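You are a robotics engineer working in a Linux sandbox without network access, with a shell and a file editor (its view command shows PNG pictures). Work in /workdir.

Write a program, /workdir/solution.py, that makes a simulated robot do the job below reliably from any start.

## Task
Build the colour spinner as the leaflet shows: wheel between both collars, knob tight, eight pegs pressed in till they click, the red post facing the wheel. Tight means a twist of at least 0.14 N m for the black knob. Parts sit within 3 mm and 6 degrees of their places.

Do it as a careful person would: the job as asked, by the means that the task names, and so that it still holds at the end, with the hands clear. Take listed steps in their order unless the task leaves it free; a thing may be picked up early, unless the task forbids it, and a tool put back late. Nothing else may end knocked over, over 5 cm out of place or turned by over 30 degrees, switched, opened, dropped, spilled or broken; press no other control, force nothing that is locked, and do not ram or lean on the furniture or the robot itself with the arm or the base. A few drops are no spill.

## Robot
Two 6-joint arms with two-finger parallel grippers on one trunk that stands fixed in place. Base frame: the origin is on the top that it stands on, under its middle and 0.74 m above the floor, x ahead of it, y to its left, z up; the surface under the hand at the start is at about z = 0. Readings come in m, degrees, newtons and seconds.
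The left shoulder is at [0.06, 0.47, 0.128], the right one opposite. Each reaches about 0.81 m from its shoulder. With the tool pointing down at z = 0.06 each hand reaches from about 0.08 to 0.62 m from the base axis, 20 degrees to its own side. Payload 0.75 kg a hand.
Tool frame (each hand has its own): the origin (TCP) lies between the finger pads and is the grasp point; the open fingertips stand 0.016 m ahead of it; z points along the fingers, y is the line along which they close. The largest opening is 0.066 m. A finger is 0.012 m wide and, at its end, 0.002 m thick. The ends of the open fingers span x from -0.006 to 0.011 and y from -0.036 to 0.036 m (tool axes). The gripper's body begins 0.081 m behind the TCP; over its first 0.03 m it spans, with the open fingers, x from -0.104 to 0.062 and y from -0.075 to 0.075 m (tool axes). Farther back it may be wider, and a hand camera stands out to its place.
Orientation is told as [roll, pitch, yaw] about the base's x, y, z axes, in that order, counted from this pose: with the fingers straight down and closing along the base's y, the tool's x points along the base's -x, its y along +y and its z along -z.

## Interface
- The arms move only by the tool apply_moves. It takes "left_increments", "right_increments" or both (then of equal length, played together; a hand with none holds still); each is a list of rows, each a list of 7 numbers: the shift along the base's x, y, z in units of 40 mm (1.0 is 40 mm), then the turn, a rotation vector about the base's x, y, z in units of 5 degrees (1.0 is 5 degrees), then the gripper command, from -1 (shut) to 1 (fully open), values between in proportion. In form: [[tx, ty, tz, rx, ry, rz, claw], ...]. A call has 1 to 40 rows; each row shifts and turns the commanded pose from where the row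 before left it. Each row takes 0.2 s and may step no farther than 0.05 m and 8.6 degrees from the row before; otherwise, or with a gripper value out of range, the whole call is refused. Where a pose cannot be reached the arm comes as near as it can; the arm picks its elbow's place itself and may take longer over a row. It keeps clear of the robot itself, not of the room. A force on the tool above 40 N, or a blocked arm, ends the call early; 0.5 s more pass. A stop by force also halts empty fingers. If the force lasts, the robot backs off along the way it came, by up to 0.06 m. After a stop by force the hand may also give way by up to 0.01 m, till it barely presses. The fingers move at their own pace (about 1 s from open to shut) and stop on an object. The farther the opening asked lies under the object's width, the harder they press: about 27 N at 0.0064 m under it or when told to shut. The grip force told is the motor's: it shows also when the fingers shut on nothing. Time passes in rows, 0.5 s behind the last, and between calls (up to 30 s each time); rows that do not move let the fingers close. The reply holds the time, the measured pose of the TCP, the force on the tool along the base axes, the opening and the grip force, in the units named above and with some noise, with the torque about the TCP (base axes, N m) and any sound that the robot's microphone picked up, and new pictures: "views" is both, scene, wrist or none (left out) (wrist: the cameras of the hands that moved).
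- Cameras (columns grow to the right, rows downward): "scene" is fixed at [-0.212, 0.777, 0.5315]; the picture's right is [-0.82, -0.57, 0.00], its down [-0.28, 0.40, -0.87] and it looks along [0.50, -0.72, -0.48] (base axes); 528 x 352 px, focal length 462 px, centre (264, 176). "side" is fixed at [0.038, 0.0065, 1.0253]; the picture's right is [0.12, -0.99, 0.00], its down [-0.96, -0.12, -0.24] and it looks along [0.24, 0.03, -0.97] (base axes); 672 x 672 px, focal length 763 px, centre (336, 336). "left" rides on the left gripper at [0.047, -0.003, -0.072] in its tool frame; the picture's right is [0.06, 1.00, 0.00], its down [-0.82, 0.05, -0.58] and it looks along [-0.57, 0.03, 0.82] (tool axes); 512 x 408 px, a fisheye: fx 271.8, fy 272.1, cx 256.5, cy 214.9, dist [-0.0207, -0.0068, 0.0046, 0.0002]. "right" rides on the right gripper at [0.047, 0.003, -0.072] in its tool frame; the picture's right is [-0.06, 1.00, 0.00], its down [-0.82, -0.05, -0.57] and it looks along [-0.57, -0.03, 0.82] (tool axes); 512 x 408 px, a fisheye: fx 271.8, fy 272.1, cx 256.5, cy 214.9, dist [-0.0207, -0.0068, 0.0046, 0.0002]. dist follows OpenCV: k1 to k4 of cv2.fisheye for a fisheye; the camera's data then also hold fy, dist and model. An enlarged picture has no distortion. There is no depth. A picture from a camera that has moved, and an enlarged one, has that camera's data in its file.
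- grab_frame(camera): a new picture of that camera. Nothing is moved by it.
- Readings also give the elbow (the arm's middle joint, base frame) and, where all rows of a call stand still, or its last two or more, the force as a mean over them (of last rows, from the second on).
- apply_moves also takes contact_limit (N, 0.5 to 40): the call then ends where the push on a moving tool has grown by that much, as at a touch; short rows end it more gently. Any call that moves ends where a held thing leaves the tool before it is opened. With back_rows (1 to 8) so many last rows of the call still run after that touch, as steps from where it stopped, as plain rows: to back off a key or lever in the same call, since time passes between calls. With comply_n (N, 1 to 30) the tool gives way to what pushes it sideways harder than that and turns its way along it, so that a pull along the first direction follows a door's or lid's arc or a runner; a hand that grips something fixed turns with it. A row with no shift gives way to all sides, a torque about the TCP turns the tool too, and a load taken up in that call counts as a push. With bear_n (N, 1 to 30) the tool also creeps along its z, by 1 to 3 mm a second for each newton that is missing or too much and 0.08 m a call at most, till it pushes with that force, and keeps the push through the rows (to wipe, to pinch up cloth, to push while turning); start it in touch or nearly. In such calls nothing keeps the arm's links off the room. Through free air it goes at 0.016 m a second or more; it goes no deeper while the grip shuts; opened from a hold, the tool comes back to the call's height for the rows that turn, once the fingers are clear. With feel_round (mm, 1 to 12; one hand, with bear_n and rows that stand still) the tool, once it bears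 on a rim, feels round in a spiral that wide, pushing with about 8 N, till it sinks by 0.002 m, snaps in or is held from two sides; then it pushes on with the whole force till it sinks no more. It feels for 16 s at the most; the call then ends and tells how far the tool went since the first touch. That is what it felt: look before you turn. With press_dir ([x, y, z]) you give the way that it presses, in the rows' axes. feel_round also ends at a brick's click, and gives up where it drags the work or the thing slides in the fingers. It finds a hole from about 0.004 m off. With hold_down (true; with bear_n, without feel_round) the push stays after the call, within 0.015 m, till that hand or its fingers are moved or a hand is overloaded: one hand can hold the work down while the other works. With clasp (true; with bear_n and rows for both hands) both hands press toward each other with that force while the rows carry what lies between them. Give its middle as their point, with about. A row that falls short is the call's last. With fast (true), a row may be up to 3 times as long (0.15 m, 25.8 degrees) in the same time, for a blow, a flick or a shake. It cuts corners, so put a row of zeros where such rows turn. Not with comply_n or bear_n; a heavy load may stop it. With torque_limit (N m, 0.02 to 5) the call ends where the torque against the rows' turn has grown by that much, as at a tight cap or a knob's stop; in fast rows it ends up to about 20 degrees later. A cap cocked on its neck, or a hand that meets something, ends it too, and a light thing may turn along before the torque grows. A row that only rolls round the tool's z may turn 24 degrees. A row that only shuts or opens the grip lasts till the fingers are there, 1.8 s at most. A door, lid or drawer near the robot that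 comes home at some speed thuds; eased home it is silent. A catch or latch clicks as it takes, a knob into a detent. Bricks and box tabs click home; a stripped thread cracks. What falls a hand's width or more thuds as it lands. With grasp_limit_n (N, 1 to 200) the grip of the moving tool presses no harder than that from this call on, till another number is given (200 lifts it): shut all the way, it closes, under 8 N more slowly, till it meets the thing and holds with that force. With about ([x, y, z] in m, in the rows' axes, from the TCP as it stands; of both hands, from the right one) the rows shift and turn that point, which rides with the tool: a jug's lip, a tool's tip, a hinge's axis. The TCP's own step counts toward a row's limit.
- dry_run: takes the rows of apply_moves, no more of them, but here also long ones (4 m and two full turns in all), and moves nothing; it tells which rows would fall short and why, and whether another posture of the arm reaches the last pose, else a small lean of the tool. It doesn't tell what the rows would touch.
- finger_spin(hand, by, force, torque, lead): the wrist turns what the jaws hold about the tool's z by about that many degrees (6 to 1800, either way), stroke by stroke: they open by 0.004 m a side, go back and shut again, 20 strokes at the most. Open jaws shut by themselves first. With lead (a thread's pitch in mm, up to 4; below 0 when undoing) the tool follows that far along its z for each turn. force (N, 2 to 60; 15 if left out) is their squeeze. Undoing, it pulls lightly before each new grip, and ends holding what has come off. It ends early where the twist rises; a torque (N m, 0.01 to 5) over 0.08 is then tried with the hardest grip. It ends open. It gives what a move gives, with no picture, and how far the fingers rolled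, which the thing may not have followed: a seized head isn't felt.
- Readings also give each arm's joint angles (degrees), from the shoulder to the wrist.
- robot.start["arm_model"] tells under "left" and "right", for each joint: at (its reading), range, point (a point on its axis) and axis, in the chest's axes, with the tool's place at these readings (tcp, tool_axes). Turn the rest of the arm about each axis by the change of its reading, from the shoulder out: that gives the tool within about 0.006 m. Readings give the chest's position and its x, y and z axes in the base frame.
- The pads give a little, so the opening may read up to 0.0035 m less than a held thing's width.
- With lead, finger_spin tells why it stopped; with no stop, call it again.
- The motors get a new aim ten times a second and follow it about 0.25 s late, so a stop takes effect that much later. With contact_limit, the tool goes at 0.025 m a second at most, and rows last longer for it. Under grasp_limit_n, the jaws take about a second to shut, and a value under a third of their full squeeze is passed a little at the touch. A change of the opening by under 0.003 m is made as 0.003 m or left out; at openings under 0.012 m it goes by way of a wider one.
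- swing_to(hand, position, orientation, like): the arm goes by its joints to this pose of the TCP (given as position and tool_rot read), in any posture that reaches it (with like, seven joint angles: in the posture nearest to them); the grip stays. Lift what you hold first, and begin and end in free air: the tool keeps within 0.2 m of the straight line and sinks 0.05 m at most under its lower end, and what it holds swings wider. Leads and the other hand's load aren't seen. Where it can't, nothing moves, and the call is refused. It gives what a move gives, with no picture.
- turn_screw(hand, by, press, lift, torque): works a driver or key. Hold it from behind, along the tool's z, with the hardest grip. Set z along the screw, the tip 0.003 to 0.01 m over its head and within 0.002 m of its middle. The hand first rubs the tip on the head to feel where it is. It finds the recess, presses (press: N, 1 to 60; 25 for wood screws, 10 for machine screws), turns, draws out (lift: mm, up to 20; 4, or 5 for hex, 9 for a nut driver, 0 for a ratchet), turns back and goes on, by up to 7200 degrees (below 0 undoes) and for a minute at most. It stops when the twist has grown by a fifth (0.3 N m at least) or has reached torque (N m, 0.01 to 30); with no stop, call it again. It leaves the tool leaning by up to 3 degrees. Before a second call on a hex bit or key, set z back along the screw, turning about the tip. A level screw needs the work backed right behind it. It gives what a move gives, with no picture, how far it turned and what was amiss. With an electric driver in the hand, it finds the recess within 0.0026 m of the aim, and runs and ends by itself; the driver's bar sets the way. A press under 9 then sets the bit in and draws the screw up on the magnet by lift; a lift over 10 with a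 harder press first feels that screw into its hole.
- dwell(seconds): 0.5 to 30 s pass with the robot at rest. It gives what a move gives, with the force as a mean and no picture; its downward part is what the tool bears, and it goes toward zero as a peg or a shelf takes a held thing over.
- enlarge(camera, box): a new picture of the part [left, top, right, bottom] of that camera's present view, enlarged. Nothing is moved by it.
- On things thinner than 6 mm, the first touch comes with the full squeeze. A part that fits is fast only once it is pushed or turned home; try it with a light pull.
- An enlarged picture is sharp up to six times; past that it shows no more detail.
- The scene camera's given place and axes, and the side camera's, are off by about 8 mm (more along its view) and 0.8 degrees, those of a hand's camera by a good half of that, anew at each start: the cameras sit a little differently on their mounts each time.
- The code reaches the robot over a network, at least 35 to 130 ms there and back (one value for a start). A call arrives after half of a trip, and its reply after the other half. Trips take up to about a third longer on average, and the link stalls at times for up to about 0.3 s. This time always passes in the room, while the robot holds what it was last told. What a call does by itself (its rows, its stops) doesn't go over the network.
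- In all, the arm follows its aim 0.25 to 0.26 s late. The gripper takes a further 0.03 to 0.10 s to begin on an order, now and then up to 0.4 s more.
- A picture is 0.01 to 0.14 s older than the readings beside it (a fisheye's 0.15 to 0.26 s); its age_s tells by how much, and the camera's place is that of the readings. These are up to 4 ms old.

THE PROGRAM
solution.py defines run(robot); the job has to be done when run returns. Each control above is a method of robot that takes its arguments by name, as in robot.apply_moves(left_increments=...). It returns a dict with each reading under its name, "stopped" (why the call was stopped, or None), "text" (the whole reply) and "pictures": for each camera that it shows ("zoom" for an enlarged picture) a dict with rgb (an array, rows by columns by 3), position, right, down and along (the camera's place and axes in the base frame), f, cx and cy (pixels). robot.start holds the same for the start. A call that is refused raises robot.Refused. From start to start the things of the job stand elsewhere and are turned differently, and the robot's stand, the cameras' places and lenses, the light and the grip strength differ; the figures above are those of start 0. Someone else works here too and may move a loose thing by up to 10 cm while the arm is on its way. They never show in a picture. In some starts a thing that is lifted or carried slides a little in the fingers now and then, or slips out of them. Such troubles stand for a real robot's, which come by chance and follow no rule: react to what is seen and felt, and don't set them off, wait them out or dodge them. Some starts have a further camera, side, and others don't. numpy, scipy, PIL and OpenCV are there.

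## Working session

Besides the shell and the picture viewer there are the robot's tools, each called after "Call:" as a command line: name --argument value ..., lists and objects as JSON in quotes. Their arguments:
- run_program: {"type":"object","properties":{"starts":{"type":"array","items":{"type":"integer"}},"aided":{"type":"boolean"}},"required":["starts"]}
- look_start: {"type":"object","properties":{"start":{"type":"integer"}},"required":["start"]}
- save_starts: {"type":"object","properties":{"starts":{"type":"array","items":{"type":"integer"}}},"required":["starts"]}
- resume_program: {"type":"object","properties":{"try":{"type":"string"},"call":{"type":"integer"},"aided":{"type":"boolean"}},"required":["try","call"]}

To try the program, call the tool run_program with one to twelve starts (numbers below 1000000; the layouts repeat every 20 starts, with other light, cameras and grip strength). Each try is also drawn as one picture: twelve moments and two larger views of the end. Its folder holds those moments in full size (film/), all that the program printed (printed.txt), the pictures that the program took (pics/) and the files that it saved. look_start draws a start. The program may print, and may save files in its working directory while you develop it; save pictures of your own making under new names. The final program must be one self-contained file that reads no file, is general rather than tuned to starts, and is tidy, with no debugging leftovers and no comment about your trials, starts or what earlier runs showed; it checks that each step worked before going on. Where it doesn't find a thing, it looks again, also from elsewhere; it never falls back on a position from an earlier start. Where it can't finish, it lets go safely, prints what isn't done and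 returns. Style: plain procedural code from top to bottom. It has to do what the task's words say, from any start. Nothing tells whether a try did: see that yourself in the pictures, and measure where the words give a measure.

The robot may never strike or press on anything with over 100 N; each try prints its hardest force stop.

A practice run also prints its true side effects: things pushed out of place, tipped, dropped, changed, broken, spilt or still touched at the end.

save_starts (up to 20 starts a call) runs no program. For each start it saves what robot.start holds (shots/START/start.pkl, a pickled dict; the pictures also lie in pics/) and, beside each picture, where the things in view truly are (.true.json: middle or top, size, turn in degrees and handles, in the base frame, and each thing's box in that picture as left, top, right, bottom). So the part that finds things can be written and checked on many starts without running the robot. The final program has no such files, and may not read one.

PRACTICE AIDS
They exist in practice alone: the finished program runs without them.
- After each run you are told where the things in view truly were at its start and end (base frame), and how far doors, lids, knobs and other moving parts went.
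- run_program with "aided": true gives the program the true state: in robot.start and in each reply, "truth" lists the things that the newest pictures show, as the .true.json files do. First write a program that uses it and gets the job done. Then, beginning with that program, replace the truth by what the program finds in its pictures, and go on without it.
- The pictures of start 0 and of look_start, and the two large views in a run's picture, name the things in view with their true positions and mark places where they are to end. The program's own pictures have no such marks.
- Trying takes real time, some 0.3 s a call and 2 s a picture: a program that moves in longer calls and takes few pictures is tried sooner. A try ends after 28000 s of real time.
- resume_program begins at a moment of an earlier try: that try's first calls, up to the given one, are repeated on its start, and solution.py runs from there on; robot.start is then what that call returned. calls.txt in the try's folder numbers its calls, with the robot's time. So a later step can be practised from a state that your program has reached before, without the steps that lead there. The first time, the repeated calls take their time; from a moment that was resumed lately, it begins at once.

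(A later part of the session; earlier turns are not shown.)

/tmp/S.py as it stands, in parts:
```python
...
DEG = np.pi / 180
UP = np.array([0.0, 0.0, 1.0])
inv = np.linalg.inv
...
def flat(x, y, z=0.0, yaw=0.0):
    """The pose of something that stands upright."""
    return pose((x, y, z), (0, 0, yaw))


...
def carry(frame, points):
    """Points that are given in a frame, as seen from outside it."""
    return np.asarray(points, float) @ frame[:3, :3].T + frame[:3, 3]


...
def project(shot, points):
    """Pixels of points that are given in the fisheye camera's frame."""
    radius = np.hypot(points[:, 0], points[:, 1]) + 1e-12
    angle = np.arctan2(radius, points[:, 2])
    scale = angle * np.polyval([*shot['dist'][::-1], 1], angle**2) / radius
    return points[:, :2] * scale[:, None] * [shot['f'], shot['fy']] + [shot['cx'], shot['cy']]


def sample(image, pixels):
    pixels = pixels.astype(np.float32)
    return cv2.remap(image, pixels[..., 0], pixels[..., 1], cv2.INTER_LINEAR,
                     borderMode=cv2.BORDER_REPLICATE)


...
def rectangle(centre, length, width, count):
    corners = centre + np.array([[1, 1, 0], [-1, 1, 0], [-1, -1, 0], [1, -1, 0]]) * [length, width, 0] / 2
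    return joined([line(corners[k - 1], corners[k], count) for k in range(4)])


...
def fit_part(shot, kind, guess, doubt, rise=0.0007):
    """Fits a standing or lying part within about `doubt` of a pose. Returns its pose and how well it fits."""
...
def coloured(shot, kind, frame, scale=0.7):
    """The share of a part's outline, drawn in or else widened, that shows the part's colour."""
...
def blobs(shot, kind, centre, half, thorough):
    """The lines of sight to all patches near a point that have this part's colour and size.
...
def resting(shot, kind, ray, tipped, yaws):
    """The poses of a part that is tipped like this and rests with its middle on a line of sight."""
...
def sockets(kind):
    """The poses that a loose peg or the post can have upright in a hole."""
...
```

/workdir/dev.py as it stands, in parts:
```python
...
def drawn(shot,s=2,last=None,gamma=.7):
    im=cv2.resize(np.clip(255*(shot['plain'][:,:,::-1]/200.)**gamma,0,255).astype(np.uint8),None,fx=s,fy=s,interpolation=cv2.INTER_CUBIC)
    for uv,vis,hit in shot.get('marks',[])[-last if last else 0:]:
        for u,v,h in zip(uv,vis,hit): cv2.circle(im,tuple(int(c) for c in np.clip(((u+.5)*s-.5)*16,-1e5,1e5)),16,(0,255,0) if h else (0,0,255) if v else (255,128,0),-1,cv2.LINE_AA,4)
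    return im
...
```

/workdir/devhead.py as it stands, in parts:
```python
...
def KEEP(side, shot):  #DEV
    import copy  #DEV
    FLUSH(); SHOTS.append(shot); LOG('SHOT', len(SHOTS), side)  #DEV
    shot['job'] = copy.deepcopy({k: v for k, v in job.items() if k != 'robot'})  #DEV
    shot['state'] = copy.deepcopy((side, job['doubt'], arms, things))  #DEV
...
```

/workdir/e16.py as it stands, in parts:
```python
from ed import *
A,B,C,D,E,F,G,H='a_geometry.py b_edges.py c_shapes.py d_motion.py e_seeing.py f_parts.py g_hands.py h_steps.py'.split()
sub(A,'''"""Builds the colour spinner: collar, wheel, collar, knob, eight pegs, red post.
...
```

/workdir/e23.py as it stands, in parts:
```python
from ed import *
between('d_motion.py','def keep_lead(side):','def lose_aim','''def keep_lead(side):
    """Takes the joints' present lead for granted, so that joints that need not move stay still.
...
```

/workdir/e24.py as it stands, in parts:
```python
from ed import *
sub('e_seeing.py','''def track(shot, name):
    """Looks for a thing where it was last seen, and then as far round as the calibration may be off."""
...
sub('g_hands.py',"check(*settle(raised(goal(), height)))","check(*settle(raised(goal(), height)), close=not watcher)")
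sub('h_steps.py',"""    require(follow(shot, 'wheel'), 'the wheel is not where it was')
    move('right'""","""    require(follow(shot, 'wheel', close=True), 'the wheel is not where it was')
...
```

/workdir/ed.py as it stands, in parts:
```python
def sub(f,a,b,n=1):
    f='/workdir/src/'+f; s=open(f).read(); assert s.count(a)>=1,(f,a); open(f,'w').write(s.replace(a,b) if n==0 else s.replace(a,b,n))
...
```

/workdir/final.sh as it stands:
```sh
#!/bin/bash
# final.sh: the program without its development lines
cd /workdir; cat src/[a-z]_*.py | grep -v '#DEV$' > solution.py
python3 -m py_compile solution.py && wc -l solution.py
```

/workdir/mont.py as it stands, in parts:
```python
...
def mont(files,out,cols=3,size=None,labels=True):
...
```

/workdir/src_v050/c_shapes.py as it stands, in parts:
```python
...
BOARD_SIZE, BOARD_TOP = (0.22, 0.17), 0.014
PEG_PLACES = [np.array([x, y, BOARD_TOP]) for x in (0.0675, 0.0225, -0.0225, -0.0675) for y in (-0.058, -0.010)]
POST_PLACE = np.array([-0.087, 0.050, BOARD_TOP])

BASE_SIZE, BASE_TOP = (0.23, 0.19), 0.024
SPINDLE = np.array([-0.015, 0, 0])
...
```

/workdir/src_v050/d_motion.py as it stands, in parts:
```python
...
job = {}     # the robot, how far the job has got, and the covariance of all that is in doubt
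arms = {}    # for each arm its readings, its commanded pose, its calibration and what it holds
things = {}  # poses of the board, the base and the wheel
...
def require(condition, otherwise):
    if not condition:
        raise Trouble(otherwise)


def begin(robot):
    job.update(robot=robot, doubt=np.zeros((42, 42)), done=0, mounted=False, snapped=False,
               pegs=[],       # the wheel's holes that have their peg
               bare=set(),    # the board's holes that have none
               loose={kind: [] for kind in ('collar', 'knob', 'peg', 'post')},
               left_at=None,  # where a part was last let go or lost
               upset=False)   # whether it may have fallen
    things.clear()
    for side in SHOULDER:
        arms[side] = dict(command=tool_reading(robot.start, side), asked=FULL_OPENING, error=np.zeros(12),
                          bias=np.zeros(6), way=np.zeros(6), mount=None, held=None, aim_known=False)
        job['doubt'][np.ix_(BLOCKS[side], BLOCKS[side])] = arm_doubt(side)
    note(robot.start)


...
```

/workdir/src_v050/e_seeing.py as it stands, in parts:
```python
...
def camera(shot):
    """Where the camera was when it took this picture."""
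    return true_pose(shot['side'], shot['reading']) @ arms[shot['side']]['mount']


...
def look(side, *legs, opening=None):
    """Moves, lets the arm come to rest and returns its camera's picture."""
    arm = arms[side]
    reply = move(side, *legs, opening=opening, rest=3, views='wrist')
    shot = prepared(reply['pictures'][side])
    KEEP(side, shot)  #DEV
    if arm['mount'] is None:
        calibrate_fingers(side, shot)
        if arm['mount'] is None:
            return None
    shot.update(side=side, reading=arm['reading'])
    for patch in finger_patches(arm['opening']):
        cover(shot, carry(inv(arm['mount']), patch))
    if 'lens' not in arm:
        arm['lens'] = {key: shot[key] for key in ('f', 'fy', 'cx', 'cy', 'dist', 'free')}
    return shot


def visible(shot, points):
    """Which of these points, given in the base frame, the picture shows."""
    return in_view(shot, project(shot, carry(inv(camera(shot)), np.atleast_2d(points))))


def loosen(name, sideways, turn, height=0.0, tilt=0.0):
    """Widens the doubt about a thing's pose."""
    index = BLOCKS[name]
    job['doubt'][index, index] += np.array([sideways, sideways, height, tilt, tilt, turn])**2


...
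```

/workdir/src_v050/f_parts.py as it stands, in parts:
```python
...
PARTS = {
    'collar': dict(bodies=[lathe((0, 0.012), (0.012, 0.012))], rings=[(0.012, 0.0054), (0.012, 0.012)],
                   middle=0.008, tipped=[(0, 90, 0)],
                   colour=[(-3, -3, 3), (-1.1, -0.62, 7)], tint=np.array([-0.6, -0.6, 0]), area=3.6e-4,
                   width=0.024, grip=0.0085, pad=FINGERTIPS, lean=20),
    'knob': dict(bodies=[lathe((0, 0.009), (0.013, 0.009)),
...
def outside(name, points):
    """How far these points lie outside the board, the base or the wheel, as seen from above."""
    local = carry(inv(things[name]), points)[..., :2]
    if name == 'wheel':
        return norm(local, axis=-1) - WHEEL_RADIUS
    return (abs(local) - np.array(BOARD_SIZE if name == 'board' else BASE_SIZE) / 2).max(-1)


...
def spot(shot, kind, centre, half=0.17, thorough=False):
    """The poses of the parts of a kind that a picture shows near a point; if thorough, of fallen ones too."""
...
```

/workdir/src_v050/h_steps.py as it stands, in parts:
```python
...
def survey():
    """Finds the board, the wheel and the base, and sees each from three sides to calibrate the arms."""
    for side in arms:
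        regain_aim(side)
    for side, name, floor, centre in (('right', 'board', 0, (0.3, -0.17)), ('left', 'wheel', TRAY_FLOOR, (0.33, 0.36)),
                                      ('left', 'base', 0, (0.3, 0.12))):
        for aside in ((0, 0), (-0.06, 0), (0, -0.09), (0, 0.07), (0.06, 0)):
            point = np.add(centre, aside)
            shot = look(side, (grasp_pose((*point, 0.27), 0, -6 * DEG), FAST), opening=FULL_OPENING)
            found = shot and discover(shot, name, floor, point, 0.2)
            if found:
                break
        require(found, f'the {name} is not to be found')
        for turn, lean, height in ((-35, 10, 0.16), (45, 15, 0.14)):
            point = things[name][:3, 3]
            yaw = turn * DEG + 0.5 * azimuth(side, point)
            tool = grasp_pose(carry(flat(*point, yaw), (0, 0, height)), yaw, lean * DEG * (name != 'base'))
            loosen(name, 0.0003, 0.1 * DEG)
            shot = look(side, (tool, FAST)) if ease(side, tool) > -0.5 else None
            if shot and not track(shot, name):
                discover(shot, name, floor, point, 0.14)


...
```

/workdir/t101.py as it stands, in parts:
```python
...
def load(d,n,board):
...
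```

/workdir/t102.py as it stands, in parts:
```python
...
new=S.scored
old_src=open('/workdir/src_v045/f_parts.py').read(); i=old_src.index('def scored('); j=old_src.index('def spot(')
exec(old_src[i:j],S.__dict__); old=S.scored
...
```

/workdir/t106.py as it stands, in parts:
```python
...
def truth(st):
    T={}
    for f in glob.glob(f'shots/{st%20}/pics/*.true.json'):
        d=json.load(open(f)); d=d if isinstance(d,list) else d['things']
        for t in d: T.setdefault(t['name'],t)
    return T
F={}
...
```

```bash
cd /workdir; cat > e25.py <<'E'
from ed import *
sub('c_shapes.py',"POST_PLACE = np.array([-0.087, 0.050, BOARD_TOP])\n","POST_PLACE = np.array([-0.087, 0.050, BOARD_TOP])\nBOARD_TINT = np.array([0.4, -0.265])\n")
sub('d_motion.py',"bias=np.zeros(6), way=np.zeros(6), mount=None, held=None, aim_known=False)","bias=np.zeros(6), way=np.zeros(6), mount=None, cast=np.zeros(2), held=None, aim_known=False)")
sub('e_seeing.py',"""    KEEP(side, shot)  #DEV
""","""    shot['tints'][..., :2] -= arm['cast']
    KEEP(side, shot)  #DEV
""")
sub('e_seeing.py','''def loosen(name,''','''def measure_cast(shot):
    """Finds a camera's colour cast from the board's tint, so that it can be taken out of later pictures."""
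    points = carry(things['board'], rectangle(BOARD_TOP * UP, 0.17, 0.07, 8)[0])
    casts = sample(shot['tints'], project(shot, carry(inv(camera(shot)), points))[None])[0, :, :2] - BOARD_TINT
    plausible = visible(shot, points) & (abs(casts) < [0.28, 0.14]).all(1)
    if plausible.sum() > 10:
        arms[shot['side']]['cast'] += np.median(casts[plausible], axis=0)
    LOG('cast', shot['side'], plausible.sum(), arms[shot['side']]['cast'])  #DEV


def loosen(name,''')
sub('h_steps.py',"""        require(found, f'the {name} is not to be found')
        for turn""","""        require(found, f'the {name} is not to be found')
        if name != 'wheel':
            measure_cast(shot)
        for turn""")
sub('f_parts.py',"(-1.1, -0.62, 7)","(-0.95, -0.58, 7)")
E
python3 e25.py; cat > t109.py <<'E'
from t106 import *
def one(st):
    T=truth(st)
    if 'peg board' not in T: b=flat(.29,-.233,0,-90*DEG)
    else: b=flat(*T['peg board']['centre'][:2],0,T['peg board']['yaw']*DEG)
    S.things.clear(); S.things['board']=b; S.things['base']=flat(.3,.9,0); S.job.update(mounted=False)
    out=[]; S.arms['right']=dict(cast=np.zeros(2))
    for n in (3,4,6,19):
        if not os.path.exists(F[st]+'/pics/%03d_right.png'%n): continue
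        with contextlib.redirect_stdout(io.StringIO()) as o: sh=load(F[st],n,b)
        sh['side']='right'
        if n==3: S.measure_cast(sh)
        if float(o.getvalue().split()[1])<.7: continue
        res=[]
        for new in (0,1):
            S.PARTS['collar']['colour']=[(-3,-3,3),(-.95,-.58,7) if new else (-1.1,-.62,7)]
            if new: sh['tints'][...,:2]-=S.arms['right']['cast']
            res.append([len([f for f in S.spot(sh,k,b[:3,3]+.025*UP) if S.outside('board',f[:3,3])<.01]) for k in ('collar','knob','peg','post')])
        out.append((n,res))
    return st,out,S.arms['right']['cast']
if __name__=='__main__':
    with Pool(2) as p: R=p.map(one,sorted(F))
    for n in (3,4,6,19):
        A=np.array([r for st,o,c in R for m,r in o if m==n]); full=np.array([2,1,8,1])
        print(n,len(A),'missed old',np.maximum(full-A[:,0],0).sum(0),'new',np.maximum(full-A[:,1],0).sum(0),'extra old',np.maximum(A[:,0]-full,0).sum(0),'new',np.maximum(A[:,1]-full,0).sum(0))
    for st,o,c in R:
        for n,r in o:
            if r[0]!=r[1]: print(st,n,r,c)
E
export OMP_NUM_THREADS=1 OPENBLAS_NUM_THREADS=1; time timeout 560 python3 t109.py 2>&1 | cut -c1-200 | head -50
```

```text
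3 154 missed old [ 1  3 54 15] new [ 0  3 36 16] extra old [0 0 0 0] new [0 0 0 0]
4 154 missed old [  0  41 249  38] new [  0  43 249  38] extra old [0 0 0 0] new [0 0 0 0]
6 154 missed old [  0 104 321   1] new [  0 104 317   0] extra old [0 0 0 0] new [0 0 0 0]
19 140 missed old [ 26  17 111  44] new [ 26  15 110  45] extra old [0 0 0 0] new [0 0 0 0]
12 3 [[2, 1, 8, 1], [2, 1, 8, 0]] [0.04 0.04]
18 3 [[2, 1, 7, 1], [2, 1, 8, 1]] [-0.17  0.01]
18 19 [[2, 1, 7, 1], [2, 1, 8, 1]] [-0.17  0.01]
40 3 [[2, 1, 8, 1], [2, 0, 8, 1]] [-0.13 -0.01]
116 4 [[2, 1, 8, 0], [2, 1, 8, 1]] [-0.04 -0.04]
116 6 [[2, 1, 6, 0], [2, 1, 6, 1]] [-0.04 -0.04]
140 3 [[2, 0, 8, 1], [2, 1, 8, 1]] [0.01 0.05]
147 3 [[2, 1, 7, 1], [2, 1, 8, 1]] [-0.06  0.02]
152 3 [[2, 1, 7, 1], [2, 1, 8, 1]] [-0.07  0.05]
218 19 [[2, 0, 8, 1], [2, 1, 8, 1]] [0.18 0.08]
219 3 [[2, 1, 7, 1], [2, 1, 8, 1]] [-0.09  0.06]
219 19 [[2, 1, 8, 1], [2, 1, 8, 0]] [-0.09  0.06]
226 4 [[2, 0, 6, 1], [2, 0, 6, 0]] [0.06 0.07]
238 3 [[2, 1, 7, 1], [2, 1, 8, 1]] [-0.11  0.04]
332 3 [[2, 1, 6, 1], [2, 1, 8, 1]] [-0.06  0.04]
344 4 [[2, 1, 6, 1], [2, 0, 6, 1]] [-0.09 -0.02]
504 3 [[1, 1, 8, 1], [2, 1, 8, 1]] [-0.08  0.08]
505 3 [[2, 1, 1, 1], [2, 1, 4, 1]] [-0.17  0.07]
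505 6 [[2, 0, 3, 1], [2, 0, 6, 1]] [-0.17  0.07]
508 4 [[2, 1, 8, 1], [2, 0, 8, 1]] [0.07 0.04]
517 3 [[2, 1, 7, 1], [2, 1, 8, 1]] [-0.03  0.07]
519 3 [[2, 1, 5, 1], [2, 1, 8, 1]] [-0.1   0.08]
600 19 [[2, 0, 8, 1], [2, 1, 8, 1]] [0.17 0.  ]
603 3 [[2, 1, 4, 1], [2, 1, 8, 1]] [-0.13  0.07]
603 6 [[2, 1, 5, 1], [2, 1, 6, 1]] [-0.13  0.07]
real	3m9.052s
user	5m52.412s
sys	0m6.866s
```

```bash
cd /workdir; cat > t110.py <<'E'
from t106 import *
I=[]
for st in map(int,sys.argv[2:]):
    T=truth(st); k=sys.argv[1]
    if 'peg board' not in T: b=flat(.29,-.233,0,-90*DEG)
    else: b=flat(*T['peg board']['centre'][:2],0,T['peg board']['yaw']*DEG)
    S.things.clear(); S.things['board']=b; S.things['base']=flat(.3,.9,0); S.job.update(mounted=False); S.arms['right']=dict(cast=np.zeros(2))
    sh=load(F[st],3,b); sh['side']='right'; S.measure_cast(sh); sh['tints'][...,:2]-=S.arms['right']['cast']; print(st,S.arms['right']['cast'])
    G=S.sockets(k)[:8 if k=='peg' else 4] if k!='knob' else [f for r in S.blobs(sh,k,b[:3,3]+.025*UP,.17,False) for f in S.resting(sh,k,r,(0,0,0),[0])]
    for g in G:
        f,s=S.fit_part(sh,k,g,.004); print('   %.2f %.2f %.2f'%(s,S.coloured(sh,k,f),S.coloured(sh,k,f,1.3)),end=';')
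    print()
    u=S.project(sh,carry(inv(sh['cam']),[b[:3,3]]))[0].astype(int); x0=max(u[0]-130,0); y0=max(u[1]-100,0)
    I.append(drawn(sh,2,0+1)[y0*2:(y0+200)*2,x0*2:(x0+260)*2])
    m=cv2.inRange(sh['tints'],*PARTS[k]['colour'])[y0:y0+200,x0:x0+260]; I.append(cv2.cvtColor(cv2.resize(m,None,fx=2,fy=2,interpolation=0),cv2.COLOR_GRAY2BGR))
mont(I[::2]+I[1::2],'v/k.png',len(I)//2,480)
E
python3 t110.py peg 505 603 519 2>&1 | cut -c1-220
```

```text
board 0.7931034482758621 138
505 [-0.17  0.07]
   0.00 0.00 0.00;   0.81 1.00 0.00;   0.00 0.00 0.00;   0.83 1.00 0.00;   0.00 0.21 0.21;   0.62 1.00 0.00;   0.00 0.75 0.14;   0.81 0.75 0.00;
board 0.9029850746268657 242
603 [-0.13  0.07]
   0.81 1.00 0.00;   1.00 1.00 0.00;   0.73 1.00 0.00;   1.00 1.00 0.00;   0.73 1.00 0.00;   0.65 1.00 0.00;   0.88 0.67 0.00;   0.71 0.75 0.00;
board 0.9067164179104478 243
519 [-0.1   0.08]
   0.90 1.00 0.00;   1.00 1.00 0.00;   0.81 1.00 0.00;   1.00 1.00 0.00;   0.77 1.00 0.00;   0.67 1.00 0.00;   0.92 0.88 0.00;   1.00 0.71 0.00;
```

View /workdir/v/k.png

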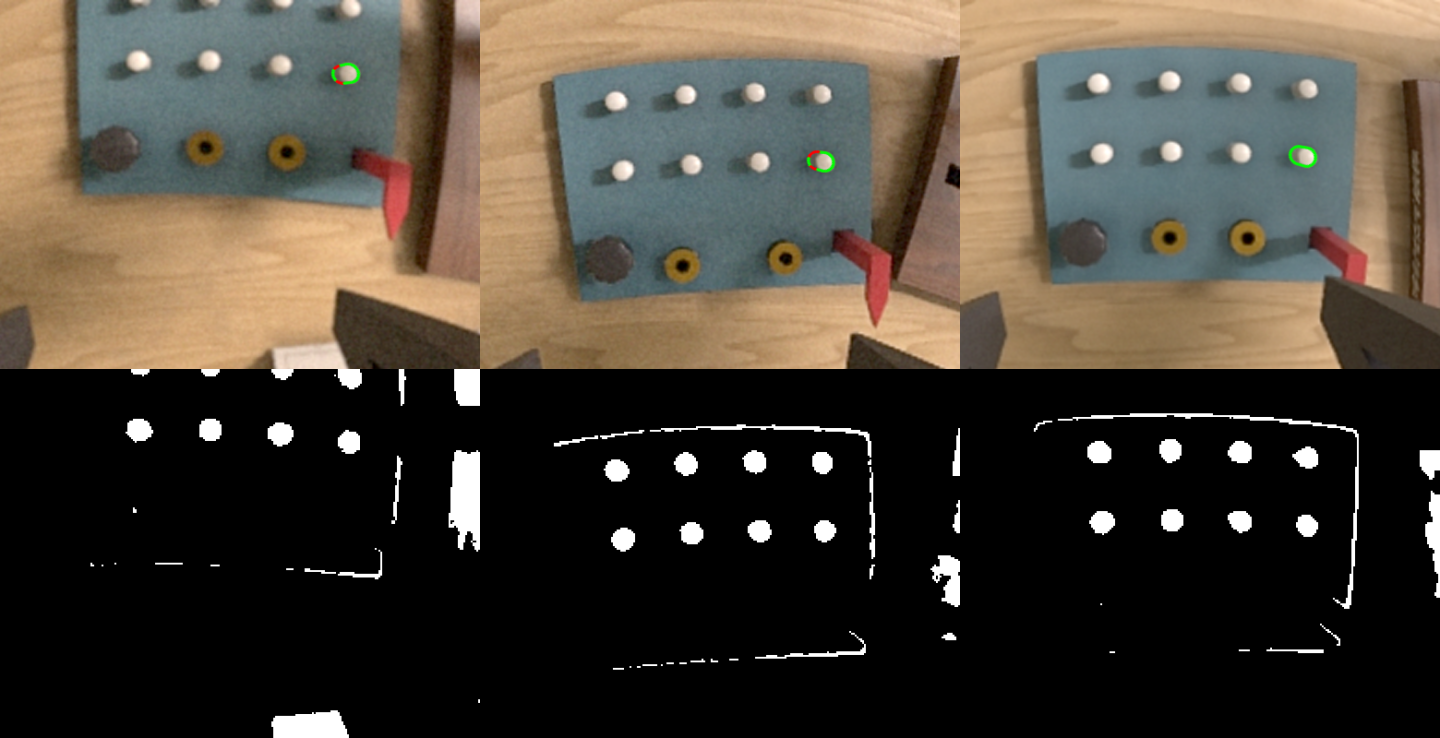

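```bash
cd /workdir; ./final.sh; python3 lint.py | head; grep -c "DEV\|LOG(" solution.py; wc -l solution.py; diff cand_v050.py solution.py | cut -c1-140; awk 'length>120' solution.py | wc -l; cp solution.py cand_v052.py; rm -rf src_v052; cp -r src src_v052
```

```text
1904 solution.py
unused local base_outline {'eye'}
unused local wheel_outline {'eye'}
no docstring: ['untwist', 'raised', 'upright', 'upside_down', 'leaning', 'heading', 'wrap', 'unit', 'wrist_offset', 'tool_reading', 'sample', 'line', 'circle', 'rectangle', 'joined', 'block', 'finger_outline', 'board_outline', 'board_details', 'base_outline', 'base_details', 'wheel_outline', 'wheel_details', 'require', 'begin', 'middle', 'top_of', 'open_holes', 'other', 'azimuth', 'holding', 'held_pose', 'seated', 'nearest_hole', 'run']
0
1904 solution.py
296a297
> BOARD_TINT = np.array([0.4, -0.265])
470c471
<                           bias=np.zeros(6), way=np.zeros(6), mount=None, held=None, aim_known=False)
---
>                           bias=np.zeros(6), way=np.zeros(6), mount=None, cast=np.zeros(2), held=None, aim_known=False)
651a653
>     shot['tints'][..., :2] -= arm['cast']
668a671,679
> def measure_cast(shot):
>     """Finds a camera's colour cast from the board's tint, so that it can be taken out of later pictures."""
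>     points = carry(things['board'], rectangle(BOARD_TOP * UP, 0.17, 0.07, 8)[0])
>     casts = sample(shot['tints'], project(shot, carry(inv(camera(shot)), points))[None])[0, :, :2] - BOARD_TINT
>     plausible = visible(shot, points) & (abs(casts) < [0.28, 0.14]).all(1)
>     if plausible.sum() > 10:
>         arms[shot['side']]['cast'] += np.median(casts[plausible], axis=0)
> 
> 
764c775
<                    colour=[(-3, -3, 3), (-1.1, -0.62, 7)], tint=np.array([-0.6, -0.6, 0]), area=3.6e-4,
---
>                    colour=[(-3, -3, 3), (-0.95, -0.58, 7)], tint=np.array([-0.6, -0.6, 0]), area=3.6e-4,
1593a1605,1606
>         if name != 'wheel':
>             measure_cast(shot)
0
```

Call:
run_program --starts '[620,621,622,623,624,625,626,627,628,629]'

```text
start 620: the program ran to its end; ended at 1074 s after 432 calls; force stops 0; side effects: none; picture: runs/052_start620/film.png
truly, at the start (base frame, m): spindle base middle [0.295, 0.139, 0.046], turned -93.0 degrees; brass collar middle [0.34, -0.103, 0.02], turned -90.0 degrees; colour wheel middle [0.321, 0.407, 0.022], turned -99.0 degrees; brass collar middle [0.34, -0.157, 0.02], turned -90.0 degrees; red marker post middle [0.358, -0.046, 0.045], turned 180.0 degrees; black knob middle [0.352, -0.219, 0.028], turned -45.0 degrees; white peg middle [0.28, -0.065, 0.02], turned -90.0 degrees; white peg middle [0.28, -0.11, 0.02], turned -90.0 degrees; white peg middle [0.28, -0.156, 0.02], turned -90.0 degrees; white peg middle [0.28, -0.2, 0.02], turned -90.0 degrees; white peg middle [0.232, -0.066, 0.02], turned -90.0 degrees; white peg middle [0.232, -0.111, 0.02], turned -90.0 degrees; white peg middle [0.232, -0.156, 0.02], turned -90.0 degrees; white peg middle [0.232, -0.201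, 0.02], turned -90.0 degrees; peg board middle [0.29, -0.133, 0.007], turned -90.0 degrees; colour spinner leaflet middle [0.586, 0.203, 0.133], turned -84.0 degrees
truly, at the end (base frame, m): spindle base middle [0.296, 0.143, 0.046], turned -93.0 degrees; brass collar middle [0.297, 0.158, 0.074], turned -64.0 degrees; colour wheel middle [0.297, 0.158, 0.052], turned -168.0 degrees; brass collar middle [0.297, 0.158, 0.03], turned 82.0 degrees; red marker post middle [0.293, 0.068, 0.049], turned -93.0 degrees; black knob middle [0.297, 0.158, 0.095], turned 81.0 degrees; white peg middle [0.259, 0.101, 0.052], turned -93.0 degrees; white peg middle [0.355, 0.12, 0.052], turned -4.0 degrees; white peg middle [0.335, 0.216, 0.052], turned 117.0 degrees; white peg middle [0.239, 0.196, 0.052], turned -138.0 degrees; white peg middle [0.311, 0.091, 0.052], turned -50.0 degrees; white peg middle [0.365, 0.172, 0.052], turned 56.0 degrees; white peg middle [0.283, 0.226, 0.052], turned 161.0 degrees; white peg middle [0.23, 0.144, 0.052], turned -77.0 degrees; wheel tray middle [0.321, 0.407, 0.007], turned -99.0 degrees; peg board middle [0.291, -0.133, 0.007], turned -90.0 degrees
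Trouble: the peg does not snap in.
The colour spinner is built.

start 621: the program ran to its end; ended at 918 s after 352 calls; force stops 0; side effects: none; picture: runs/052_start621/film.png
truly, at the start (base frame, m): spindle base middle [0.249, 0.131, 0.046], turned 11.0 degrees; brass collar middle [0.334, -0.102, 0.02], turned -89.0 degrees; colour wheel middle [0.322, 0.41, 0.022], turned 125.0 degrees; brass collar middle [0.335, -0.156, 0.02], turned -89.0 degrees; red marker post middle [0.351, -0.045, 0.045], turned -179.0 degrees; black knob middle [0.336, -0.214, 0.028], turned -89.0 degrees; white peg middle [0.274, -0.065, 0.02], turned -89.0 degrees; white peg middle [0.274, -0.11, 0.02], turned -89.0 degrees; white peg middle [0.275, -0.155, 0.02], turned -89.0 degrees; white peg middle [0.275, -0.2, 0.02], turned -89.0 degrees; white peg middle [0.226, -0.066, 0.02], turned -89.0 degrees; white peg middle [0.226, -0.111, 0.02], turned -89.0 degrees; white peg middle [0.227, -0.156, 0.02], turned -89.0 degrees; white peg middle [0.227, -0.201, 0.02], turned -89.0 degrees; peg board middle [0.285, -0.133, 0.007], turned -89.0 degrees; colour spinner leaflet middle [0.589, 0.078, 0.133], turned -86.0 degrees
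truly, at the end (base frame, m): spindle base middle [0.249, 0.131, 0.046], turned 11.0 degrees; brass collar middle [0.235, 0.128, 0.074], turned -141.0 degrees; colour wheel middle [0.234, 0.128, 0.052], turned 24.0 degrees; brass collar middle [0.235, 0.129, 0.03], turned -22.0 degrees; red marker post middle [0.323, 0.146, 0.049], turned 11.0 degrees; black knob middle [0.234, 0.128, 0.095], turned 57.0 degrees; white peg middle [0.21, 0.064, 0.052], turned -66.0 degrees; white peg middle [0.299, 0.104, 0.052], turned 24.0 degrees; white peg middle [0.259, 0.193, 0.052], turned 114.0 degrees; white peg middle [0.17, 0.153, 0.052], turned -155.0 degrees; white peg middle [0.263, 0.065, 0.052], turned -35.0 degrees; white peg middle [0.297, 0.157, 0.052], turned 69.0 degrees; white peg middle [0.206, 0.191, 0.052], turned 159.0 degrees; white peg middle [0.172, 0.1, 0.052], turned -96.0 degrees; wheel tray middle [0.315, 0.405, 0.007], turned -90.0 degrees; peg board middle [0.284, -0.135, 0.007], turned -89.0 degrees
The colour spinner is built.

start 622: the program ran to its end; ended at 980 s after 371 calls; force stops 0; side effects: none; picture: runs/052_start622/film.png
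truly, at the start (base frame, m): spindle base middle [0.321, 0.132, 0.046], turned -157.0 degrees; brass collar middle [0.34, -0.103, 0.02], turned -90.0 degrees; colour wheel middle [0.29, 0.415, 0.022], turned -91.0 degrees; brass collar middle [0.352, -0.144, 0.02], turned 34.0 degrees; red marker post middle [0.358, -0.046, 0.045], turned 180.0 degrees; black knob middle [0.34, -0.215, 0.028], turned -90.0 degrees; white peg middle [0.28, -0.065, 0.02], turned -90.0 degrees; white peg middle [0.28, -0.11, 0.02], turned -90.0 degrees; white peg middle [0.28, -0.155, 0.02], turned -90.0 degrees; white peg middle [0.28, -0.2, 0.02], turned -90.0 degrees; white peg middle [0.232, -0.066, 0.02], turned -90.0 degrees; white peg middle [0.232, -0.111, 0.02], turned -90.0 degrees; white peg middle [0.232, -0.156, 0.02], turned -90.0 degrees; white peg middle [0.232, -0.201, 0.02], turned -90.0 degrees; peg board middle [0.29, -0.133, 0.007], turned -90.0 degrees; colour spinner leaflet middle [0.595, 0.092, 0.133], turned -93.0 degrees
truly, at the end (base frame, m): spindle base middle [0.321, 0.132, 0.046], turned -157.0 degrees; brass collar middle [0.335, 0.138, 0.074], turned 125.0 degrees; colour wheel middle [0.335, 0.138, 0.052], turned -164.0 degrees; brass collar middle [0.335, 0.138, 0.03], turned -23.0 degrees; red marker post middle [0.251, 0.103, 0.049], turned -157.0 degrees; black knob middle [0.335, 0.138, 0.095], turned -2.0 degrees; white peg middle [0.302, 0.077, 0.052], turned -75.0 degrees; white peg middle [0.396, 0.105, 0.052], turned 34.0 degrees; white peg middle [0.368, 0.199, 0.052], turned 134.0 degrees; white peg middle [0.274, 0.171, 0.052], turned 151.0 degrees; white peg middle [0.354, 0.072, 0.052], turned -30.0 degrees; white peg middle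 [0.401, 0.157, 0.052], turned 76.0 degrees; white peg middle [0.316, 0.204, 0.052], turned -179.0 degrees; white peg middle [0.269, 0.119, 0.052], turned -87.0 degrees; wheel tray middle [0.29, 0.415, 0.007], turned -91.0 degrees; peg board middle [0.29, -0.135, 0.007], turned -90.0 degrees
The colour spinner is built.

start 623: the program ran to its end; ended at 1097 s after 419 calls; force stops 0; side effects: none; picture: runs/052_start623/film.png
truly, at the start (base frame, m): spindle base middle [0.29, 0.133, 0.046], turned -104.0 degrees; brass collar middle [0.34, -0.091, 0.02], turned -38.0 degrees; colour wheel middle [0.303, 0.407, 0.022], turned -96.0 degrees; brass collar middle [0.344, -0.164, 0.02], turned 118.0 degrees; red marker post middle [0.345, -0.044, 0.045], turned -177.0 degrees; black knob middle [0.336, -0.214, 0.028], turned -87.0 degrees; white peg middle [0.269, -0.067, 0.02], turned -87.0 degrees; white peg middle [0.271, -0.112, 0.02], turned -87.0 degrees; white peg middle [0.273, -0.157, 0.02], turned -87.0 degrees; white peg middle [0.275, -0.202, 0.02], turned -87.0 degrees; white peg middle [0.221, -0.069, 0.02], turned -87.0 degrees; white peg middle [0.223, -0.114, 0.02], turned -87.0 degrees; white peg middle [0.225, -0.159, 0.02], turned -87.0 degrees; white peg middle [0.227, -0.204, 0.02], turned -87.0 degrees; peg board middle [0.282, -0.134, 0.007], turned -87.0 degrees; colour spinner leaflet middle [0.573, 0.089, 0.133], turned -91.0 degrees
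truly, at the end (base frame, m): spindle base middle [0.291, 0.137, 0.046], turned -104.0 degrees; brass collar middle [0.295, 0.152, 0.074], turned -107.0 degrees; colour wheel middle [0.295, 0.152, 0.052], turned 164.0 degrees; brass collar middle [0.295, 0.152, 0.03], turned -28.0 degrees; red marker post middle [0.273, 0.064, 0.049], turned -104.0 degrees; black knob middle [0.295, 0.152, 0.095], turned 25.0 degrees; white peg middle [0.329, 0.092, 0.052], turned -30.0 degrees; white peg middle [0.355, 0.186, 0.052], turned 31.0 degrees; white peg middle [0.261, 0.212, 0.052], turned 121.0 degrees; white peg middle [0.229, 0.171, 0.052], turned -89.0 degrees; white peg middle [0.361, 0.133, 0.052], turned 1.0 degrees; white peg middle [0.314, 0.218, 0.052], turned 135.0 degrees; white peg middle [0.276, 0.086, 0.052], turned 109.0 degrees; white peg middle [0.235, 0.118, 0.052], turned -87.0 degrees; wheel tray middle [0.303, 0.407, 0.007], turned -96.0 degrees; peg board middle [0.282, -0.135, 0.007], turned -87.0 degrees
Trouble: stopped in row 4 (right hand): the held thing left the tool.
The colour spinner is built.

start 624: the program ran to its end; ended at 973 s after 369 calls; force stops 0; side effects: none; picture: runs/052_start624/film.png
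truly, at the start (base frame, m): spindle base middle [0.251, 0.137, 0.046], turned 21.0 degrees; brass collar middle [0.34, -0.103, 0.02], turned -90.0 degrees; colour wheel middle [0.299, 0.394, 0.022], turned -92.0 degrees; brass collar middle [0.335, -0.15, 0.02], turned 127.0 degrees; red marker post middle [0.358, -0.046, 0.045], turned -180.0 degrees; black knob middle [0.34, -0.215, 0.028], turned -90.0 degrees; white peg middle [0.28, -0.065, 0.02], turned -90.0 degrees; white peg middle [0.28, -0.11, 0.02], turned -90.0 degrees; white peg middle [0.28, -0.155, 0.02], turned -90.0 degrees; white peg middle [0.28, -0.2, 0.02], turned -90.0 degrees; white peg middle [0.232, -0.065, 0.02], turned -90.0 degrees; white peg middle [0.232, -0.11, 0.02], turned -90.0 degrees; white peg middle [0.232, -0.155, 0.02], turned -90.0 degrees; white peg middle [0.232, -0.2, 0.02], turned -90.0 degrees; peg board middle [0.29, -0.133, 0.007], turned -90.0 degrees; colour spinner leaflet middle [0.57, 0.102, 0.133], turned -86.0 degrees
truly, at the end (base frame, m): spindle base middle [0.25, 0.137, 0.046], turned 21.0 degrees; brass collar middle [0.236, 0.132, 0.074], turned -122.0 degrees; colour wheel middle [0.237, 0.132, 0.052], turned 161.0 degrees; brass collar middle [0.237, 0.131, 0.03], turned -124.0 degrees; red marker post middle [0.321, 0.165, 0.049], turned 21.0 degrees; black knob middle [0.236, 0.131, 0.095], turned -35.0 degrees; white peg middle [0.214, 0.067, 0.052], turned -21.0 degrees; white peg middle [0.302, 0.109, 0.052], turned 11.0 degrees; white peg middle [0.259, 0.197, 0.052], turned 115.0 degrees; white peg middle [0.174, 0.102, 0.052], turned -138.0 degrees; white peg middle [0.266, 0.069, 0.052], turned -22.0 degrees; white peg middle [0.299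, 0.162, 0.052], turned 56.0 degrees; white peg middle [0.207, 0.194, 0.052], turned 146.0 degrees; white peg middle [0.171, 0.155, 0.052], turned -109.0 degrees; wheel tray middle [0.299, 0.394, 0.007], turned -92.0 degrees; peg board middle [0.292, -0.135, 0.007], turned -90.0 degrees
The colour spinner is built.

start 625: the program ran to its end; ended at 1007 s after 378 calls; force stops 0; side effects: none; picture: runs/052_start625/film.png
truly, at the start (base frame, m): spindle base middle [0.277, 0.11, 0.046], turned 175.0 degrees; brass collar middle [0.294, -0.105, 0.02], turned -95.0 degrees; colour wheel middle [0.27, 0.413, 0.022], turned -99.0 degrees; brass collar middle [0.289, -0.158, 0.02], turned -95.0 degrees; red marker post middle [0.316, -0.049, 0.045], turned 175.0 degrees; black knob middle [0.284, -0.216, 0.028], turned -95.0 degrees; white peg middle [0.237, -0.062, 0.02], turned -95.0 degrees; white peg middle [0.233, -0.107, 0.02], turned -95.0 degrees; white peg middle [0.229, -0.152, 0.02], turned -95.0 degrees; white peg middle [0.225, -0.196, 0.02], turned -95.0 degrees; white peg middle [0.189, -0.058, 0.02], turned -95.0 degrees; white peg middle [0.185, -0.103, 0.02], turned -95.0 degrees; white peg middle [0.182, -0.147, 0.02], turned -95.0 degrees; white peg middle [0.178, -0.192, 0.02], turned -95.0 degrees; colour spinner leaflet middle [0.535, 0.103, 0.133], turned -86.0 degrees; peg board middle [0.241, -0.13, 0.007], turned -95.0 degrees
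truly, at the end (base frame, m): spindle base middle [0.277, 0.11, 0.046], turned 174.0 degrees; brass collar middle [0.292, 0.109, 0.074], turned -114.0 degrees; colour wheel middle [0.292, 0.109, 0.052], turned 150.0 degrees; brass collar middle [0.292, 0.109, 0.03], turned -68.0 degrees; red marker post middle [0.203, 0.117, 0.049], turned 175.0 degrees; black knob middle [0.292, 0.108, 0.095], turned -33.0 degrees; white peg middle [0.258, 0.049, 0.052], turned -96.0 degrees; white peg middle [0.352, 0.075, 0.052], turned -5.0 degrees; white peg middle [0.326, 0.169, 0.052], turned 85.0 degrees; white peg middle [0.232, 0.143, 0.052], turned 174.0 degrees; white peg middle [0.311, 0.042, 0.052], turned -66.0 degrees; white peg middle [0.359, 0.127, 0.052], turned 38.0 degrees; white peg middle [0.274, 0.175, 0.052], turned 131.0 degrees; white peg middle [0.226, 0.09, 0.052], turned -155.0 degrees; wheel tray middle [0.27, 0.413, 0.007], turned -99.0 degrees; peg board middle [0.244, -0.132, 0.007], turned -95.0 degrees
The colour spinner is built.

start 626: the program ran to its end; ended at 1009 s after 379 calls; force stops 0; side effects: none; picture: runs/052_start626/film.png
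truly, at the start (base frame, m): spindle base middle [0.239, 0.123, 0.046], turned 156.0 degrees; brass collar middle [0.34, -0.103, 0.02], turned -90.0 degrees; colour wheel middle [0.307, 0.433, 0.022], turned -83.0 degrees; brass collar middle [0.327, -0.163, 0.02], turned -13.0 degrees; red marker post middle [0.358, -0.046, 0.045], turned 180.0 degrees; black knob middle [0.34, -0.215, 0.028], turned -90.0 degrees; white peg middle [0.28, -0.065, 0.02], turned -90.0 degrees; white peg middle [0.28, -0.11, 0.02], turned -90.0 degrees; white peg middle [0.28, -0.155, 0.02], turned -90.0 degrees; white peg middle [0.28, -0.2, 0.02], turned -90.0 degrees; white peg middle [0.232, -0.066, 0.02], turned -90.0 degrees; white peg middle [0.232, -0.111, 0.02], turned -90.0 degrees; white peg middle [0.232, -0.156, 0.02], turned -90.0 degrees; white peg middle [0.232, -0.201, 0.02], turned -90.0 degrees; colour spinner leaflet middle [0.584, 0.165, 0.133], turned -92.0 degrees; peg board middle [0.29, -0.133, 0.007], turned -90.0 degrees
truly, at the end (base frame, m): spindle base middle [0.239, 0.123, 0.046], turned 156.0 degrees; brass collar middle [0.253, 0.117, 0.074], turned -104.0 degrees; colour wheel middle [0.253, 0.117, 0.052], turned 159.0 degrees; brass collar middle [0.253, 0.117, 0.03], turned 41.0 degrees; red marker post middle [0.17, 0.153, 0.049], turned 156.0 degrees; black knob middle [0.253, 0.117, 0.095], turned -21.0 degrees; white peg middle [0.228, 0.053, 0.052], turned -66.0 degrees; white peg middle [0.317, 0.092, 0.052], turned 8.0 degrees; white peg middle [0.277, 0.181, 0.052], turned 113.0 degrees; white peg middle [0.19, 0.089, 0.052], turned -156.0 degrees; white peg middle [0.281, 0.054, 0.052], turned -52.0 degrees; white peg middle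 [0.316, 0.145, 0.052], turned 68.0 degrees; white peg middle [0.225, 0.18, 0.052], turned 142.0 degrees; white peg middle [0.188, 0.142, 0.052], turned -126.0 degrees; wheel tray middle [0.307, 0.433, 0.007], turned -83.0 degrees; peg board middle [0.292, -0.136, 0.007], turned -90.0 degrees
Trouble: stopped in row 11 (left hand): the held thing left the tool.
The colour spinner is built.

start 627: the program ran to its end; ended at 1201 s after 479 calls; force stops 0; side effects: none; picture: runs/052_start627/film.png
truly, at the start (base frame, m): spindle base middle [0.271, 0.131, 0.046], turned -87.0 degrees; brass collar middle [0.33, -0.099, 0.02], turned -86.0 degrees; colour wheel middle [0.311, 0.392, 0.022], turned -104.0 degrees; brass collar middle [0.334, -0.153, 0.02], turned -86.0 degrees; red marker post middle [0.344, -0.041, 0.045], turned -176.0 degrees; black knob middle [0.338, -0.21, 0.028], turned -86.0 degrees; white peg middle [0.268, -0.065, 0.02], turned -86.0 degrees; white peg middle [0.271, -0.11, 0.02], turned -86.0 degrees; white peg middle [0.274, -0.155, 0.02], turned -86.0 degrees; white peg middle [0.277, -0.2, 0.02], turned -86.0 degrees; white peg middle [0.22, -0.069, 0.02], turned -86.0 degrees; white peg middle [0.223, -0.113, 0.02], turned -86.0 degrees; white peg middle [0.226, -0.158, 0.02], turned -86.0 degrees; white peg middle [0.229, -0.203, 0.02], turned -86.0 degrees; colour spinner leaflet middle [0.586, 0.133, 0.133], turned -81.0 degrees; peg board middle [0.282, -0.132, 0.007], turned -86.0 degrees
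truly, at the end (base frame, m): spindle base middle [0.175, 0.113, 0.046], turned -86.0 degrees; brass collar middle [0.174, 0.128, 0.074], turned -142.0 degrees; colour wheel middle [0.174, 0.128, 0.052], turned 175.0 degrees; brass collar middle [0.174, 0.128, 0.03], turned -97.0 degrees; red marker post middle [0.181, 0.037, 0.049], turned -86.0 degrees; black knob middle [0.174, 0.128, 0.095], turned -105.0 degrees; white peg middle [0.168, 0.059, 0.052], turned -33.0 degrees; white peg middle [0.243, 0.122, 0.052], turned 43.0 degrees; white peg middle [0.18, 0.197, 0.052], turned 145.0 degrees; white peg middle [0.106, 0.134, 0.052], turned -124.0 degrees; white peg middle [0.219, 0.075, 0.052], turned 10.0 degrees; white peg middle [0.227, 0.172, 0.052], turned 104.0 degrees; white peg middle [0.13, 0.181, 0.052], turned -167.0 degrees; white peg middle [0.122, 0.084, 0.054], turned -155.0 degrees; wheel tray middle [0.311, 0.392, 0.007], turned -104.0 degrees; peg board middle [0.279, -0.133, 0.007], turned -86.0 degrees
Trouble: the peg does not snap in.
The colour spinner is built.

start 628: the program ran to its end; ended at 1052 s after 396 calls; force stops 0; side effects: none; picture: runs/052_start628/film.png
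truly, at the start (base frame, m): spindle base middle [0.311, 0.12, 0.046], turned -171.0 degrees; brass collar middle [0.351, -0.093, 0.02], turned -52.0 degrees; colour wheel middle [0.314, 0.36, 0.022], turned -89.0 degrees; brass collar middle [0.34, -0.157, 0.02], turned -90.0 degrees; red marker post middle [0.358, -0.046, 0.045], turned -180.0 degrees; black knob middle [0.34, -0.215, 0.028], turned -90.0 degrees; white peg middle [0.28, -0.065, 0.02], turned -90.0 degrees; white peg middle [0.28, -0.11, 0.02], turned -90.0 degrees; white peg middle [0.28, -0.155, 0.02], turned -90.0 degrees; white peg middle [0.28, -0.2, 0.02], turned -90.0 degrees; white peg middle [0.232, -0.065, 0.02], turned -90.0 degrees; white peg middle [0.232, -0.11, 0.02], turned -90.0 degrees; white peg middle [0.232, -0.155, 0.02], turned -90.0 degrees; white peg middle [0.232, -0.2, 0.02], turned -90.0 degrees; colour spinner leaflet middle [0.572, 0.115, 0.133], turned -96.0 degrees; peg board middle [0.29, -0.133, 0.007], turned -90.0 degrees
truly, at the end (base frame, m): spindle base middle [0.313, 0.124, 0.046], turned -170.0 degrees; brass collar middle [0.328, 0.127, 0.074], turned -111.0 degrees; colour wheel middle [0.328, 0.127, 0.052], turned -163.0 degrees; brass collar middle [0.328, 0.127, 0.03], turned -46.0 degrees; red marker post middle [0.238, 0.111, 0.049], turned -170.0 degrees; black knob middle [0.327, 0.126, 0.095], turned -68.0 degrees; white peg middle [0.295, 0.066, 0.052], turned -73.0 degrees; white peg middle [0.388, 0.094, 0.052], turned 14.0 degrees; white peg middle [0.36, 0.188, 0.052], turned 106.0 degrees; white peg middle [0.267, 0.159, 0.052], turned -162.0 degrees; white peg middle [0.348, 0.061, 0.052], turned -58.0 degrees; white peg middle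 [0.394, 0.147, 0.052], turned 47.0 degrees; white peg middle [0.307, 0.193, 0.052], turned 152.0 degrees; white peg middle [0.262, 0.106, 0.052], turned -119.0 degrees; wheel tray middle [0.314, 0.36, 0.007], turned -89.0 degrees; peg board middle [0.29, -0.133, 0.007], turned -90.0 degrees
The colour spinner is built.

start 629: the program ran to its end; ended at 1067 s after 411 calls; force stops 0; side effects: none; picture: runs/052_start629/film.png
truly, at the start (base frame, m): spindle base middle [0.312, 0.131, 0.046], turned 173.0 degrees; brass collar middle [0.34, -0.103, 0.02], turned -90.0 degrees; colour wheel middle [0.341, 0.408, 0.022], turned -96.0 degrees; brass collar middle [0.34, -0.157, 0.02], turned -90.0 degrees; red marker post middle [0.358, -0.046, 0.045], turned -180.0 degrees; black knob middle [0.321, -0.224, 0.028], turned -63.0 degrees; white peg middle [0.28, -0.065, 0.02], turned -90.0 degrees; white peg middle [0.28, -0.11, 0.02], turned -90.0 degrees; white peg middle [0.28, -0.155, 0.02], turned -90.0 degrees; white peg middle [0.28, -0.2, 0.02], turned -90.0 degrees; white peg middle [0.232, -0.065, 0.02], turned -90.0 degrees; white peg middle [0.232, -0.11, 0.02], turned -90.0 degrees; white peg middle [0.232, -0.155, 0.02], turned -90.0 degrees; white peg middle [0.232, -0.2, 0.02], turned -90.0 degrees; peg board middle [0.29, -0.133, 0.007], turned -90.0 degrees; colour spinner leaflet middle [0.574, 0.249, 0.133], turned -91.0 degrees
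truly, at the end (base frame, m): spindle base middle [0.314, 0.135, 0.046], turned 173.0 degrees; brass collar middle [0.329, 0.133, 0.074], turned -175.0 degrees; colour wheel middle [0.329, 0.133, 0.052], turned -164.0 degrees; brass collar middle [0.33, 0.133, 0.03], turned -50.0 degrees; red marker post middle [0.239, 0.144, 0.049], turned 173.0 degrees; black knob middle [0.329, 0.133, 0.095], turned 24.0 degrees; white peg middle [0.296, 0.073, 0.052], turned -91.0 degrees; white peg middle [0.39, 0.1, 0.052], turned 1.0 degrees; white peg middle [0.363, 0.194, 0.052], turned 90.0 degrees; white peg middle [0.269, 0.167, 0.052], turned -150.0 degrees; white peg middle [0.348, 0.067, 0.052], turned -45.0 degrees; white peg middle [0.396, 0.153, 0.052], turned 45.0 degrees; white peg middle [0.31, 0.2, 0.052], turned 150.0 degrees; white peg middle [0.263, 0.114, 0.052], turned -90.0 degrees; wheel tray middle [0.341, 0.408, 0.007], turned -96.0 degrees; colour spinner leaflet middle [0.574, 0.249, 0.133], turned -91.0 degrees
The colour spinner is built.
```

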